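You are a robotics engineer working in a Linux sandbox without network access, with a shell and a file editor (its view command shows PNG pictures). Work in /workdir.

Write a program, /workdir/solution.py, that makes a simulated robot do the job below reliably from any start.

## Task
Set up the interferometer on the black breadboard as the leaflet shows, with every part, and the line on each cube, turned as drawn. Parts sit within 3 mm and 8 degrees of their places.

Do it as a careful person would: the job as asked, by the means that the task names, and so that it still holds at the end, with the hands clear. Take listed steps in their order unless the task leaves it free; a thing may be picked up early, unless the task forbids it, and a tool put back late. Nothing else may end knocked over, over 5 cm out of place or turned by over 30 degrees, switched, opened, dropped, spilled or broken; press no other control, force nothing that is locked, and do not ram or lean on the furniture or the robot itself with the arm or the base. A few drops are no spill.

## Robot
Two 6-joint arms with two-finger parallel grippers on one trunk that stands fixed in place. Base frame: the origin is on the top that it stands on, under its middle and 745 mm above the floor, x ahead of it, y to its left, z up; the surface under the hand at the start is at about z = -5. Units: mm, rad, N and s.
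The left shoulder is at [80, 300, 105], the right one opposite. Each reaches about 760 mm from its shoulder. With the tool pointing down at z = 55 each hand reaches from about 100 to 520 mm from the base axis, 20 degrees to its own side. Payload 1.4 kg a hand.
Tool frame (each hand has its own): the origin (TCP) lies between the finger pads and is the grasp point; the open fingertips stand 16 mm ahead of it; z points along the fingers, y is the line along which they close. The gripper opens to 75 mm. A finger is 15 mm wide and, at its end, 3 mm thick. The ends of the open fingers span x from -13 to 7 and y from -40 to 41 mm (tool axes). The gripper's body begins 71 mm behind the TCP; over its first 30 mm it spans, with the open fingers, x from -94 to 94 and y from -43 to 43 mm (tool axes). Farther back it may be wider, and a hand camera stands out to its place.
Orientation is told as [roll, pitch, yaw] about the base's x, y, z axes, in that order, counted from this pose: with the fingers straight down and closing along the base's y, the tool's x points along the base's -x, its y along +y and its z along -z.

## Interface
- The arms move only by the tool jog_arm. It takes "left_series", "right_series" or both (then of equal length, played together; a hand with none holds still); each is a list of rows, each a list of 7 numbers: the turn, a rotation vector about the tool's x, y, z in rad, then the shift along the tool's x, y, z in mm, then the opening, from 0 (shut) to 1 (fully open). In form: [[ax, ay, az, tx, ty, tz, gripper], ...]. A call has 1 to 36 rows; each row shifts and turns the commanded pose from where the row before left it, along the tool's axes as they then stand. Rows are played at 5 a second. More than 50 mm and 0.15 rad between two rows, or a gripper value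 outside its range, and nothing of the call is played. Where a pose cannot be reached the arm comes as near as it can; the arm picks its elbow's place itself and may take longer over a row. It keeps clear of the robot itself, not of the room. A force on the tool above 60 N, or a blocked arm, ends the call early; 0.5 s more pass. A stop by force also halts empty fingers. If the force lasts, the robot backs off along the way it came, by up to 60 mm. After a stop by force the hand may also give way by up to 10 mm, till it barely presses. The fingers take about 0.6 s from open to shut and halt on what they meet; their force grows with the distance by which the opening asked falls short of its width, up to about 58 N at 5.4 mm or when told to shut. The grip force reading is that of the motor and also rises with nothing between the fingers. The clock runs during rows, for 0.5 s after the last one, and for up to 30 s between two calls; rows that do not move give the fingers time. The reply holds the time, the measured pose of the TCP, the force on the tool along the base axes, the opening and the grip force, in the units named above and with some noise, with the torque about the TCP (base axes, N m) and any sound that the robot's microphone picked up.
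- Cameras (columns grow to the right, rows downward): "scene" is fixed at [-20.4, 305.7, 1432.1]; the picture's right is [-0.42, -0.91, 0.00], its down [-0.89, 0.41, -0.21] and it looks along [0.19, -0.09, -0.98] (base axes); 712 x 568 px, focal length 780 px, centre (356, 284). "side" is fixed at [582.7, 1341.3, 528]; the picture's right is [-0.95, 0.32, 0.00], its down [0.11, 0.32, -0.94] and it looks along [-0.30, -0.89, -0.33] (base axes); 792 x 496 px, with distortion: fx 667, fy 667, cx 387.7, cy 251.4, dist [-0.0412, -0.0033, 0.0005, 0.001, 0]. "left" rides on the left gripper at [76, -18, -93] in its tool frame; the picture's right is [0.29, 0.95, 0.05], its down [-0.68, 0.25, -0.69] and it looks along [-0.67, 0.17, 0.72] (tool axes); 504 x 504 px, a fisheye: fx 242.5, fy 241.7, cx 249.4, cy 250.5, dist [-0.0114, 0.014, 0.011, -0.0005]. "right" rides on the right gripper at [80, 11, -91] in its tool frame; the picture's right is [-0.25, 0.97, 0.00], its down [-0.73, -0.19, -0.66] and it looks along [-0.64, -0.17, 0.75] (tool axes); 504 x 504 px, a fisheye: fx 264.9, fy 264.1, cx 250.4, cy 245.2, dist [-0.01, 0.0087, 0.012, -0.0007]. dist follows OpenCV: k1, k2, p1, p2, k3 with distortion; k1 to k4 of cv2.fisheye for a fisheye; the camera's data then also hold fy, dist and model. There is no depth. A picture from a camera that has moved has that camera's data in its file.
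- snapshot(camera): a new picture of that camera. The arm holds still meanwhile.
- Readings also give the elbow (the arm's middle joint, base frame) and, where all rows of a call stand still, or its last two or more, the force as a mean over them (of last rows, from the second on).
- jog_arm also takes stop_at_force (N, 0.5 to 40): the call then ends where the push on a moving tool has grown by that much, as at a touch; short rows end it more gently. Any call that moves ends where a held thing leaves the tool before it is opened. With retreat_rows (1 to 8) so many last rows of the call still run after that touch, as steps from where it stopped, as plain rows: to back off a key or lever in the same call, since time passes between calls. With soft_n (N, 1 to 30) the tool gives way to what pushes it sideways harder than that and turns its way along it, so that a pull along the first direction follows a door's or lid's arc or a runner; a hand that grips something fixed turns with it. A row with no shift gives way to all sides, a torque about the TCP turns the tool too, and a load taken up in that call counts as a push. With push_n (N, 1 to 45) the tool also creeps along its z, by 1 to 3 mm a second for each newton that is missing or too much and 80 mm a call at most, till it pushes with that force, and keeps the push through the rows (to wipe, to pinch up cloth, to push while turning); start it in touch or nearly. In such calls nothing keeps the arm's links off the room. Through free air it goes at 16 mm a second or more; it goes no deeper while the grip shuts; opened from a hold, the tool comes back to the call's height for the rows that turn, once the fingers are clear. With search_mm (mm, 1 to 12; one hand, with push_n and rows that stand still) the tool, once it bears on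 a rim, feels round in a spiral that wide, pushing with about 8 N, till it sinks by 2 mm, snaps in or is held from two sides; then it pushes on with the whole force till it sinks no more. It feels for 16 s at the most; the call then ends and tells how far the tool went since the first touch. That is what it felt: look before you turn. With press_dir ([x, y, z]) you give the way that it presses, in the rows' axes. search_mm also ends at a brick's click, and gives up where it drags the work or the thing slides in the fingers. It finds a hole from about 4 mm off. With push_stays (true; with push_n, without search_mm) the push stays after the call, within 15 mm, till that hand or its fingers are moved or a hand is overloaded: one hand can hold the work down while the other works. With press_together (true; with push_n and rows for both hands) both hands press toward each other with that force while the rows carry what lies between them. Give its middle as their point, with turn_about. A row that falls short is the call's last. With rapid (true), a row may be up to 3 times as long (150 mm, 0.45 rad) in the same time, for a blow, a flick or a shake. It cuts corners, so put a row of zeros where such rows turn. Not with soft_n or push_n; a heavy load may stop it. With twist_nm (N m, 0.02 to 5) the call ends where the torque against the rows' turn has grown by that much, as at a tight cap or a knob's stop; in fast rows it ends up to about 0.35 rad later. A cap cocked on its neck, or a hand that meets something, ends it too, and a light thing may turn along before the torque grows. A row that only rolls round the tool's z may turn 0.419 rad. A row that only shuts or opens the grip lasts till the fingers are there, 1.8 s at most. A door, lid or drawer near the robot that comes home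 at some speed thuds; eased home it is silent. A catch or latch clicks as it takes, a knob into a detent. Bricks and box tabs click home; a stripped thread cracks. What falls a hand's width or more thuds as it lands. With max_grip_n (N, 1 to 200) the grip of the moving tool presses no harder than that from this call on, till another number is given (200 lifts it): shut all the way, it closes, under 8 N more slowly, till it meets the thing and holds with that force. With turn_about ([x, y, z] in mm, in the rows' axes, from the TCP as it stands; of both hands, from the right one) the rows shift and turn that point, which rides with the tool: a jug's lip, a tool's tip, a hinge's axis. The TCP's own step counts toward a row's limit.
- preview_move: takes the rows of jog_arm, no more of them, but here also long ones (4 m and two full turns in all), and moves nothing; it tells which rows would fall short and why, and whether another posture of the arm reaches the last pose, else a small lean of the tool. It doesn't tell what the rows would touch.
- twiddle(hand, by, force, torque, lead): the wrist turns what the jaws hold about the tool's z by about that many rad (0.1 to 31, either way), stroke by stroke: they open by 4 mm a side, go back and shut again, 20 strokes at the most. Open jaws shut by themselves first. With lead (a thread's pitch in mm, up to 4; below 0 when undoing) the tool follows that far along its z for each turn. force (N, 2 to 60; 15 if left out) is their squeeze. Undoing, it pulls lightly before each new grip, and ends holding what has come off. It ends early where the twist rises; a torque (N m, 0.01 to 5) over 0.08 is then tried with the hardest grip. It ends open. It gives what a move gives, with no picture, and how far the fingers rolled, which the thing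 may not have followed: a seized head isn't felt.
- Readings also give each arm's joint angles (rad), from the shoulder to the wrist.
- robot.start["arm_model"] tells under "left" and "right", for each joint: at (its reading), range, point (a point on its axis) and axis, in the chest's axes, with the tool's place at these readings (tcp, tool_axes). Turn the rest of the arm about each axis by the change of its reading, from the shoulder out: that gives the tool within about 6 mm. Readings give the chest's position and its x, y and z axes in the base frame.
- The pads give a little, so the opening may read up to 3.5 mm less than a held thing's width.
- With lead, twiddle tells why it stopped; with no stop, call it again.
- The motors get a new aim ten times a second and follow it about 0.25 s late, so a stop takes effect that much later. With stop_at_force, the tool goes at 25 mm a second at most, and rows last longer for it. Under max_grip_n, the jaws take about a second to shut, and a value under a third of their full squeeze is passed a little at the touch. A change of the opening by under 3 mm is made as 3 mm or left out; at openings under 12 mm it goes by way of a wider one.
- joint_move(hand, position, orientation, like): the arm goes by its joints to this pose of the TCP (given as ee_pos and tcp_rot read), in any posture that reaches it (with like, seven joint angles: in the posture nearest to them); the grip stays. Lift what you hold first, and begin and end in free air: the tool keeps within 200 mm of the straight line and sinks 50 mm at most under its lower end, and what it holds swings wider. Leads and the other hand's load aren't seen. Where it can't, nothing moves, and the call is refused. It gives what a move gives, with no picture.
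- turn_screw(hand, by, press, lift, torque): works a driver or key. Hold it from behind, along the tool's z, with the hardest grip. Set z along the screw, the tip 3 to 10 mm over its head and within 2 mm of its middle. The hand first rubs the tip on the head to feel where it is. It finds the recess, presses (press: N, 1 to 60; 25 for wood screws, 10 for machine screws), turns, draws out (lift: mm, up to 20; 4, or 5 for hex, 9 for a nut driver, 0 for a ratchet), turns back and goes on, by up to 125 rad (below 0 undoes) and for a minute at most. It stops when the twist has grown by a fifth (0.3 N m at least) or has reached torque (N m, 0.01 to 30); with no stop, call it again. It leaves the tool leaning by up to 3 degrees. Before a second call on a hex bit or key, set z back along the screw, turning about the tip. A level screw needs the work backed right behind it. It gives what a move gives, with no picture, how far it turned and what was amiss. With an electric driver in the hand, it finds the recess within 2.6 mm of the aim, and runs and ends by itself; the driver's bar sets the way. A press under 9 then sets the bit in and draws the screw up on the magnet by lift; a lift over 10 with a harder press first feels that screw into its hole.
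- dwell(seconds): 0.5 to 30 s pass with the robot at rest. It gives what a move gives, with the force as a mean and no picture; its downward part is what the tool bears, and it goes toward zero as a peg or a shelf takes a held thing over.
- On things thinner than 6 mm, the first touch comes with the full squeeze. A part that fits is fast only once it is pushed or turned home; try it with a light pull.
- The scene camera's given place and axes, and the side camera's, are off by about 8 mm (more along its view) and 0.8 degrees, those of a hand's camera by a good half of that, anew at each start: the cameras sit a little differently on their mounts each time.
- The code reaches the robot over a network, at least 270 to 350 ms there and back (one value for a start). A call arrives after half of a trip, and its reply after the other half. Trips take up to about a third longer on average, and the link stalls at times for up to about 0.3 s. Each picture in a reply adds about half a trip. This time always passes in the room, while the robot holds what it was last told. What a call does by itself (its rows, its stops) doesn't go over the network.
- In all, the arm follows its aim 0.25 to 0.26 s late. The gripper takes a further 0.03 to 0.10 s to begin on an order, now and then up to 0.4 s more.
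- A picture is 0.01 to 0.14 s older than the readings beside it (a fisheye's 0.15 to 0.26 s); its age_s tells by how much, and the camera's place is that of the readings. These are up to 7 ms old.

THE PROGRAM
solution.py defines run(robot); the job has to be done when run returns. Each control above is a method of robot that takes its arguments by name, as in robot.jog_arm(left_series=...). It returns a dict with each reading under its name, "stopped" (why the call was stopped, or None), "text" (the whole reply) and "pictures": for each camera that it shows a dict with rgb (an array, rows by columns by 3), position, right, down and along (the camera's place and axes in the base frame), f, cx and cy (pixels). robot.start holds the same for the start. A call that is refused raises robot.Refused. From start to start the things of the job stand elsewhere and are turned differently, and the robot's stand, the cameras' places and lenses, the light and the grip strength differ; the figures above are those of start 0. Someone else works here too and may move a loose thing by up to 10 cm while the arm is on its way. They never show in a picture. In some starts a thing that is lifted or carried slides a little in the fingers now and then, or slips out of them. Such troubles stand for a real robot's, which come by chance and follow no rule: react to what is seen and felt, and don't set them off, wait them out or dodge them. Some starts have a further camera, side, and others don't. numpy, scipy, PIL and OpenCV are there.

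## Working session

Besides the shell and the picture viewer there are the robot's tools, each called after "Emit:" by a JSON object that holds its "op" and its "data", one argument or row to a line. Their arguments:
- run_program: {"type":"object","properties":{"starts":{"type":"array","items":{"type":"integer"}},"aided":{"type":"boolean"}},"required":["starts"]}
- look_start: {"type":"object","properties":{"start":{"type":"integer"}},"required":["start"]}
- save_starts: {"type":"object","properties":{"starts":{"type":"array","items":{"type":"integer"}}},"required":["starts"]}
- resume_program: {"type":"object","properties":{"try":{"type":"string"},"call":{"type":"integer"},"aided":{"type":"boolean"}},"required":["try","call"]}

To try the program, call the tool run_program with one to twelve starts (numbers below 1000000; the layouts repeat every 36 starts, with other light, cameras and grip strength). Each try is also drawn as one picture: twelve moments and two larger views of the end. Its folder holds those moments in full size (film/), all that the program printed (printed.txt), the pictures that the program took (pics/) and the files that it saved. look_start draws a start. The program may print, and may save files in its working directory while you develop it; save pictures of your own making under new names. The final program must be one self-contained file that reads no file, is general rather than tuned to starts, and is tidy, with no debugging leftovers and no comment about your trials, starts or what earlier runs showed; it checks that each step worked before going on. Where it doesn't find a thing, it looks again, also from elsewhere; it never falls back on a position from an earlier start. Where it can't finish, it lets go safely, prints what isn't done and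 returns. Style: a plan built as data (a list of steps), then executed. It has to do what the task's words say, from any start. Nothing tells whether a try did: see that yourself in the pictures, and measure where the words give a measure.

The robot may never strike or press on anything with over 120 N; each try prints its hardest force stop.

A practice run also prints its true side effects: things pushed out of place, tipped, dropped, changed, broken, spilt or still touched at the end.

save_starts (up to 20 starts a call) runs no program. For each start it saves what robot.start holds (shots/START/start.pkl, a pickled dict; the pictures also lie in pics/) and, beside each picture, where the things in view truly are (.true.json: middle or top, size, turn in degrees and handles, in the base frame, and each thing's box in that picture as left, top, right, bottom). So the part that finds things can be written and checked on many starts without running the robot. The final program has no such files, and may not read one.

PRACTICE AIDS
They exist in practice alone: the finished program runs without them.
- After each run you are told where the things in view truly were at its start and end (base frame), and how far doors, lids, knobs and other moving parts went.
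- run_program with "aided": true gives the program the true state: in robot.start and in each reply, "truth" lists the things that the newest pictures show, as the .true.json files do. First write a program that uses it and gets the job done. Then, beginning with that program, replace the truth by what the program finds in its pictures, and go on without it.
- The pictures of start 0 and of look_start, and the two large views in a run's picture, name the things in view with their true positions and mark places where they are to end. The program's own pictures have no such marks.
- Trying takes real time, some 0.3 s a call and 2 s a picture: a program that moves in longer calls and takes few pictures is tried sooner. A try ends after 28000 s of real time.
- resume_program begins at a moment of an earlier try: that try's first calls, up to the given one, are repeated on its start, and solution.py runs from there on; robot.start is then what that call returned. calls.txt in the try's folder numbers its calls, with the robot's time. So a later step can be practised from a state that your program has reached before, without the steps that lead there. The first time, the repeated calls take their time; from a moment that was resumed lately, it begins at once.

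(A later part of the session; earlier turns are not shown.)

Emit:
{"op": "run_program", "data": {
  "starts": [2741,2772,2821,2860]
}}

```text
start 2741: the program ran to its end; ended at 1188 s after 574 calls; force stops 0; side effects: none; picture: runs/061_start2741/film.png
truly, at the start (base frame, mm): diode laser middle [505.0, 30.0, 39.0], turned 46.0 degrees; expander lens middle [97.0, -131.0, 40.0], turned -55.0 degrees; cube platform middle [493.0, 358.0, 28.0], turned -67.0 degrees; cube platform middle [484.0, -380.0, 28.0], turned -73.0 degrees; steering mirror middle [332.0, 262.0, 40.0], turned 150.0 degrees; steering mirror middle [228.0, -396.0, 40.0], turned 120.0 degrees; phase plate holder middle [148.0, 135.0, 27.0], turned 8.0 degrees; fringe screen middle [379.0, 191.0, 46.0], turned 48.0 degrees; beam trap middle [94.0, 115.0, 38.0], turned 26.0 degrees; beam splitter cube middle [191.0, -143.0, 11.0], turned -175.0 degrees; beam splitter cube middle [478.0, -120.0, 11.0], turned 141.0 degrees; phase plate middle [537.0, -290.0, 25.0], turned 79.0 degrees; post stand middle [330.0, -285.0, 12.0], turned -129.0 degrees; post stand middle [379.0, 191.0, 12.0], turned -97.0 degrees; phase plate stand middle [537.0, -290.0, 7.0], turned -101.0 degrees; target cell middle [330.0, -488.0, 8.0], turned -82.0 degrees
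truly, at the end (base frame, mm): diode laser middle [257.0, 118.0, 54.0], turned -92.0 degrees; expander lens middle [257.0, 61.0, 55.0], turned 180.0 degrees; cube platform middle [256.0, 3.0, 44.0], turned -90.0 degrees; cube platform middle [337.0, -113.0, 44.0], turned -90.0 degrees; steering mirror middle [339.0, 5.0, 55.0], turned -44.0 degrees; steering mirror middle [254.0, -114.0, 55.0], turned 135.0 degrees; phase plate holder middle [337.0, -55.0, 43.0], turned -1.0 degrees; fringe screen middle [336.0, -170.0, 58.0], turned 1.0 degrees; beam trap middle [394.0, -113.0, 54.0], turned -90.0 degrees; beam splitter cube middle [256.0, 3.0, 79.0], turned -90.0 degrees; beam splitter cube middle [337.0, -113.0, 79.0], turned 90.0 degrees; phase plate middle [338.0, -55.0, 82.0], turned -1.0 degrees; cage rod middle [262.0, -615.0, 65.0], turned -116.0 degrees; lamp puck middle [195.0, -559.0, 14.0], turned -37.0 degrees; cage rod middle [301.0, -634.0, 65.0], turned -116.0 degrees; cage rod middle [340.0, -653.0, 65.0], turned -116.0 degrees
All parts are seated as drawn.

start 2772: the program ran to its end; ended at 1182 s after 578 calls; force stops 0; side effects: none; picture: runs/061_start2772/film.png
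truly, at the start (base frame, mm): diode laser middle [268.0, 536.0, 36.0], turned 94.0 degrees; expander lens middle [470.0, 130.0, 37.0], turned -161.0 degrees; cube platform middle [497.0, -151.0, 26.0], turned 132.0 degrees; cube platform middle [284.0, -136.0, 26.0], turned -161.0 degrees; steering mirror middle [167.0, 180.0, 37.0], turned 60.0 degrees; steering mirror middle [306.0, -189.0, 37.0], turned -80.0 degrees; phase plate holder middle [492.0, 46.0, 25.0], turned -45.0 degrees; fringe screen middle [388.0, 422.0, 44.0], turned 23.0 degrees; beam trap middle [453.0, 194.0, 36.0], turned 28.0 degrees; beam splitter cube middle [487.0, -21.0, 7.0], turned 43.0 degrees; beam splitter cube middle [78.0, -156.0, 7.0], turned -151.0 degrees; phase plate middle [474.0, 304.0, 22.0], turned -128.0 degrees; objective cell middle [400.0, -350.0, 4.0], turned -133.0 degrees; phase plate stand middle [474.0, 304.0, 3.0], turned 52.0 degrees; target cell middle [313.0, -263.0, 4.0], turned -77.0 degrees; post stand middle [388.0, 422.0, 9.0], turned -83.0 degrees
truly, at the end (base frame, mm): diode laser middle [262.0, 321.0, 52.0], turned -94.0 degrees; expander lens middle [257.0, 263.0, 53.0], turned 175.0 degrees; cube platform middle [253.0, 203.0, 42.0], turned -94.0 degrees; cube platform middle [327.0, 77.0, 42.0], turned 174.0 degrees; steering mirror middle [241.0, 82.0, 53.0], turned 130.0 degrees; steering mirror middle [338.0, 198.0, 53.0], turned -49.0 degrees; phase plate holder middle [331.0, 137.0, 41.0], turned -5.0 degrees; fringe screen middle [322.0, 18.0, 56.0], turned -5.0 degrees; beam trap middle [385.0, 72.0, 52.0], turned -94.0 degrees; beam splitter cube middle [327.0, 77.0, 78.0], turned 84.0 degrees; beam splitter cube middle [253.0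, 202.0, 78.0], turned -95.0 degrees; phase plate middle [331.0, 137.0, 81.0], turned 176.0 degrees; cage rod middle [197.0, -411.0, 61.0], turned -113.0 degrees; cage rod middle [236.0, -428.0, 61.0], turned -113.0 degrees; cage plate middle [182.0, -708.0, 1.0], turned -91.0 degrees; cage base middle [245.0, -594.0, 7.0], turned -84.0 degrees
All parts are seated as drawn.

start 2821: the program ran to its end; ended at 1253 s after 613 calls; force stops 0; side effects: none; picture: runs/061_start2821/film.png
truly, at the start (base frame, mm): diode laser middle [450.0, -168.0, 33.0], turned -81.0 degrees; expander lens middle [122.0, -49.0, 34.0], turned 170.0 degrees; cube platform middle [390.0, 279.0, 23.0], turned 99.0 degrees; cube platform middle [405.0, 487.0, 23.0], turned 29.0 degrees; steering mirror middle [429.0, 153.0, 34.0], turned 88.0 degrees; steering mirror middle [171.0, -140.0, 34.0], turned 120.0 degrees; phase plate holder middle [140.0, 460.0, 22.0], turned -175.0 degrees; fringe screen middle [351.0, 420.0, 41.0], turned -79.0 degrees; beam trap middle [411.0, 342.0, 33.0], turned -109.0 degrees; beam splitter cube middle [288.0, -128.0, 5.0], turned -127.0 degrees; beam splitter cube middle [350.0, -253.0, 5.0], turned 42.0 degrees; phase plate middle [372.0, -187.0, 19.0], turned 84.0 degrees; cage rod middle [379.0, -371.0, 59.0], turned -76.0 degrees; objective cell middle [406.0, -298.0, 3.0], turned -38.0 degrees; cage rod middle [338.0, -381.0, 59.0], turned -76.0 degrees; cage rod middle [297.0, -393.0, 59.0], turned -76.0 degrees
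truly, at the end (base frame, mm): diode laser middle [222.0, 339.0, 48.0], turned -91.0 degrees; expander lens middle [222.0, 282.0, 50.0], turned 179.0 degrees; cube platform middle [221.0, 224.0, 38.0], turned 178.0 degrees; cube platform middle [300.0, 107.0, 38.0], turned -1.0 degrees; steering mirror middle [217.0, 107.0, 50.0], turned 134.0 degrees; steering mirror middle [303.0, 224.0, 50.0], turned -47.0 degrees; phase plate holder middle [301.0, 165.0, 37.0], turned 179.0 degrees; fringe screen middle [299.0, 50.0, 52.0], turned 179.0 degrees; beam trap middle [356.0, 106.0, 48.0], turned -92.0 degrees; beam splitter cube middle [300.0, 107.0, 74.0], turned -91.0 degrees; beam splitter cube middle [221.0, 223.0, 74.0], turned 88.0 degrees; phase plate middle [301.0, 165.0, 77.0], turned 179.0 degrees; cage base middle [200.0, -542.0, 5.0], turned -89.0 degrees; cage plate middle [201.0, -722.0, -1.0], turned -42.0 degrees; cage rod middle [254.0, -402.0, 59.0], turned -76.0 degrees; cage rod middle [297.0, -393.0, 59.0], turned -76.0 degrees
All parts are seated as drawn.

start 2860: the program ran to its end; ended at 1218 s after 620 calls; force stops 0; side effects: none; picture: runs/061_start2860/film.png
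truly, at the start (base frame, mm): diode laser middle [424.0, -38.0, 42.0], turned -43.0 degrees; expander lens middle [423.0, -264.0, 43.0], turned 28.0 degrees; cube platform middle [135.0, 108.0, 31.0], turned 76.0 degrees; cube platform middle [405.0, -128.0, 31.0], turned -58.0 degrees; steering mirror middle [-9.0, -388.0, 43.0], turned 103.0 degrees; steering mirror middle [428.0, -320.0, 43.0], turned -139.0 degrees; phase plate holder middle [180.0, 48.0, 30.0], turned -66.0 degrees; fringe screen middle [365.0, 169.0, 50.0], turned -43.0 degrees; beam trap middle [258.0, 250.0, 41.0], turned -12.0 degrees; beam splitter cube middle [114.0, -144.0, 12.0], turned 149.0 degrees; beam splitter cube middle [459.0, -156.0, 12.0], turned 160.0 degrees; phase plate middle [202.0, -418.0, 27.0], turned 125.0 degrees; post stand middle [365.0, 169.0, 14.0], turned -96.0 degrees; post stand middle [259.0, -308.0, 24.0], turned 73.0 degrees; phase plate stand middle [202.0, -418.0, 8.0], turned -55.0 degrees; leaflet middle [614.0, -98.0, 126.0], turned -100.0 degrees
truly, at the end (base frame, mm): diode laser middle [222.0, 80.0, 58.0], turned -97.0 degrees; expander lens middle [214.0, 20.0, 60.0], turned -7.0 degrees; cube platform middle [207.0, -41.0, 47.0], turned 173.0 degrees; cube platform middle [277.0, -173.0, 47.0], turned -6.0 degrees; steering mirror middle [190.0, -165.0, 60.0], turned 130.0 degrees; steering mirror middle [294.0, -50.0, 60.0], turned -51.0 degrees; phase plate holder middle [285.0, -112.0, 46.0], turned 174.0 degrees; fringe screen middle [270.0, -235.0, 63.0], turned 173.0 degrees; beam trap middle [338.0, -180.0, 58.0], turned -97.0 degrees; beam splitter cube middle [277.0, -173.0, 85.0], turned 84.0 degrees; beam splitter cube middle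 [207.0, -41.0, 85.0], turned 82.0 degrees; phase plate middle [285.0, -112.0, 88.0], turned 174.0 degrees; cage rod middle [170.0, -666.0, 63.0], turned -98.0 degrees; cage rod middle [211.0, -672.0, 63.0], turned -98.0 degrees; lamp puck middle [197.0, -585.0, 16.0], turned -79.0 degrees; cage rod middle [253.0, -679.0, 63.0], turned -98.0 degrees
Setback: the right arm was stopped: out of reach.
All parts are seated as drawn.
```

```bash
cd /workdir && cat >> ends.txt <<'E'
2741 257 118 54 -92 257 61 55 180 256 3 44 -90 337 -113 44 -90 339 5 55 -44 254 -114 55 135 337 -55 43 -1 336 -170 58 1 394 -113 54 -90 256 3 79 -90 337 -113 79 90 338 -55 82 -1
2772 262 321 52 -94 257 263 53 175 253 203 42 -94 327 77 42 174 241 82 53 130 338 198 53 -49 331 137 41 -5 322 18 56 -5 385 72 52 -94 327 77 78 84 253 202 78 -95 331 137 81 176
2821 222 339 48 -91 222 282 50 179 221 224 38 178 300 107 38 -1 217 107 50 134 303 224 50 -47 301 165 37 179 299 50 52 179 356 106 48 -92 300 107 74 -91 221 223 74 88 301 165 77 179
2860 222 80 58 -97 214 20 60 -7 207 -41 47 173 277 -173 47 -6 190 -165 60 130 294 -50 60 -51 285 -112 46 174 270 -235 63 173 338 -180 58 -97 277 -173 85 84 207 -41 85 82 285 -112 88 174
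E
python3 judge.py | tail -12; cmp solution.py final_059.py && echo same; grep -nE "open\(|truth|pickle|imwrite|\.save\(|log\(" solution.py | head; grep -niE "start [0-9]|trial|earlier run" solution.py | head
```

```text
2367 scale 0.952 max xy 1.1 mm max z 0.5 mm max turn 2.7 deg [0 1 0 1 1 0 2 1 0 1 0 3]
2511 scale 0.953 max xy 0.7 mm max z 0.5 mm max turn 3.8 deg [ 0  0  0 -1  1  1  4  0  0  0 -1  4]
2548 scale 1.014 max xy 0.7 mm max z 0.5 mm max turn 2.4 deg [-2 -2  2 -2  0  0 -1  0 -2 -1  2 -1]
2587 scale 0.952 max xy 1.1 mm max z 0.6 mm max turn 1.6 deg [ 0 -1 -2 -1 -1  0 -1 -1  1 -1 -2 -1]
2627 scale 1.050 max xy 1.2 mm max z 0.4 mm max turn 1.2 deg [-1 -1  1  0 -1  0  0  0  0  1  1  0]
2645 scale 0.988 max xy 1.1 mm max z 0.5 mm max turn 2.2 deg [ 0 -1 -2  0  0  0  0  1 -1 -2  0  0]
2683 scale 0.996 max xy 0.7 mm max z 0.4 mm max turn 0.8 deg [-1 -1  0  0  0  0 -1  0 -1  0  0 -1]
2721 scale 0.947 max xy 0.9 mm max z 0.6 mm max turn 2.7 deg [ 0  0 -1 -2 -1  0 -1  0 -1 -3 -1 -1]
2741 scale 0.925 max xy 0.9 mm max z 0.5 mm max turn 1.7 deg [-2  0  0  0  1  0 -1  1  0  0  0 -1]
2772 scale 0.956 max xy 0.9 mm max z 0.7 mm max turn 1.5 deg [ 1  0  1 -1  0  1  0  0  1 -1  0  1]
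2821 scale 0.924 max xy 0.9 mm max z 0.6 mm max turn 1.1 deg [ 0  0 -1  0  0 -1  0  0 -1  0 -1  0]
2860 scale 0.983 max xy 0.9 mm max z 0.7 mm max turn 1.9 deg [ 0  0  0  1  2  1  1  0  0  1 -1  1]
same
544:        plain = np.uint8((np.abs(np.log(light + 1e-3)) < 0.5) & (np.ptp(colour, axis=2) < 0.17 * light)
565:        cyan = np.log(cv2.GaussianBlur(self.balanced, (0, 0), 1.5) + 0.05) @ np.float32([-1, 0.5, 0.5])
772:    mesh = coarseness * 1.5 ** np.round(np.log(norm(eye)) / np.log(1.5))
861:        trials = moved(x + np.vstack([np.zeros(6), 0.01 * np.eye(6)])) @ inv(now)
868:            gaps = np.sum((view.project(apply(trials, points)) - found) * normals, 2)
1116:        trials = [about(place, nudge(chance.normal(0, spread * np.repeat([0.12, 2.5], 3), (250, 6)))) @ T
1118:        scores = [match(kind.shape, size, poses, views) for poses in trials]
1119:        found = sorted([(s.max(), poses[s.argmax()]) for s, poses in zip(scores, trials)], key=lambda e: -e[0])[:count]
1183:        trials = forward(q + 0.04 * DEG * np.vstack([np.zeros(6), np.eye(6)]))
1184:        gaps = nudge_of(inv(self.read_pose(reply)) @ self.foot @ trials) / np.repeat([0.06 * DEG, 0.3], 3)
```

View /workdir/runs/061_start2860/film.png

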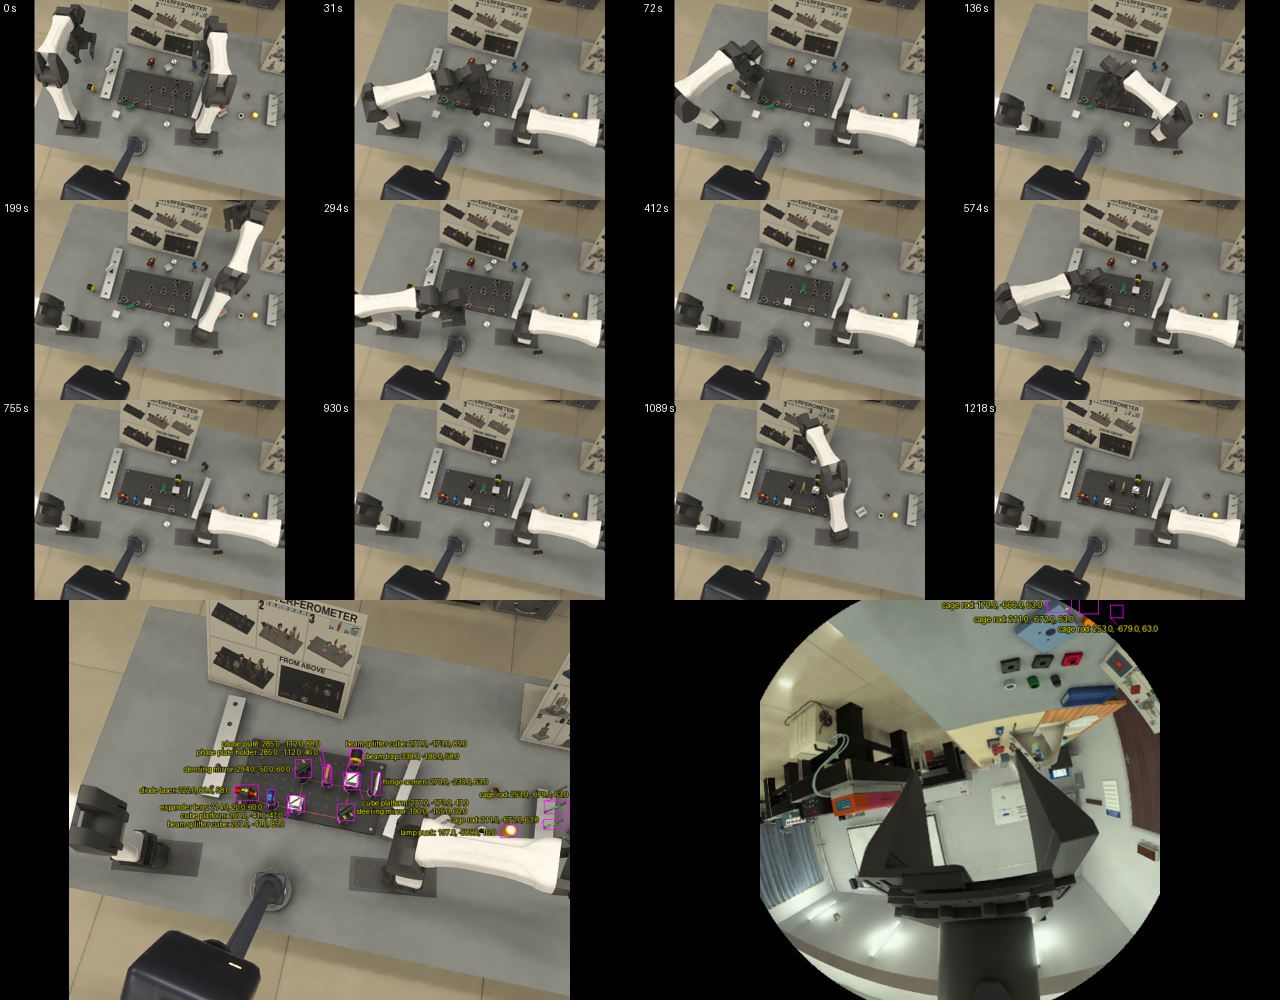

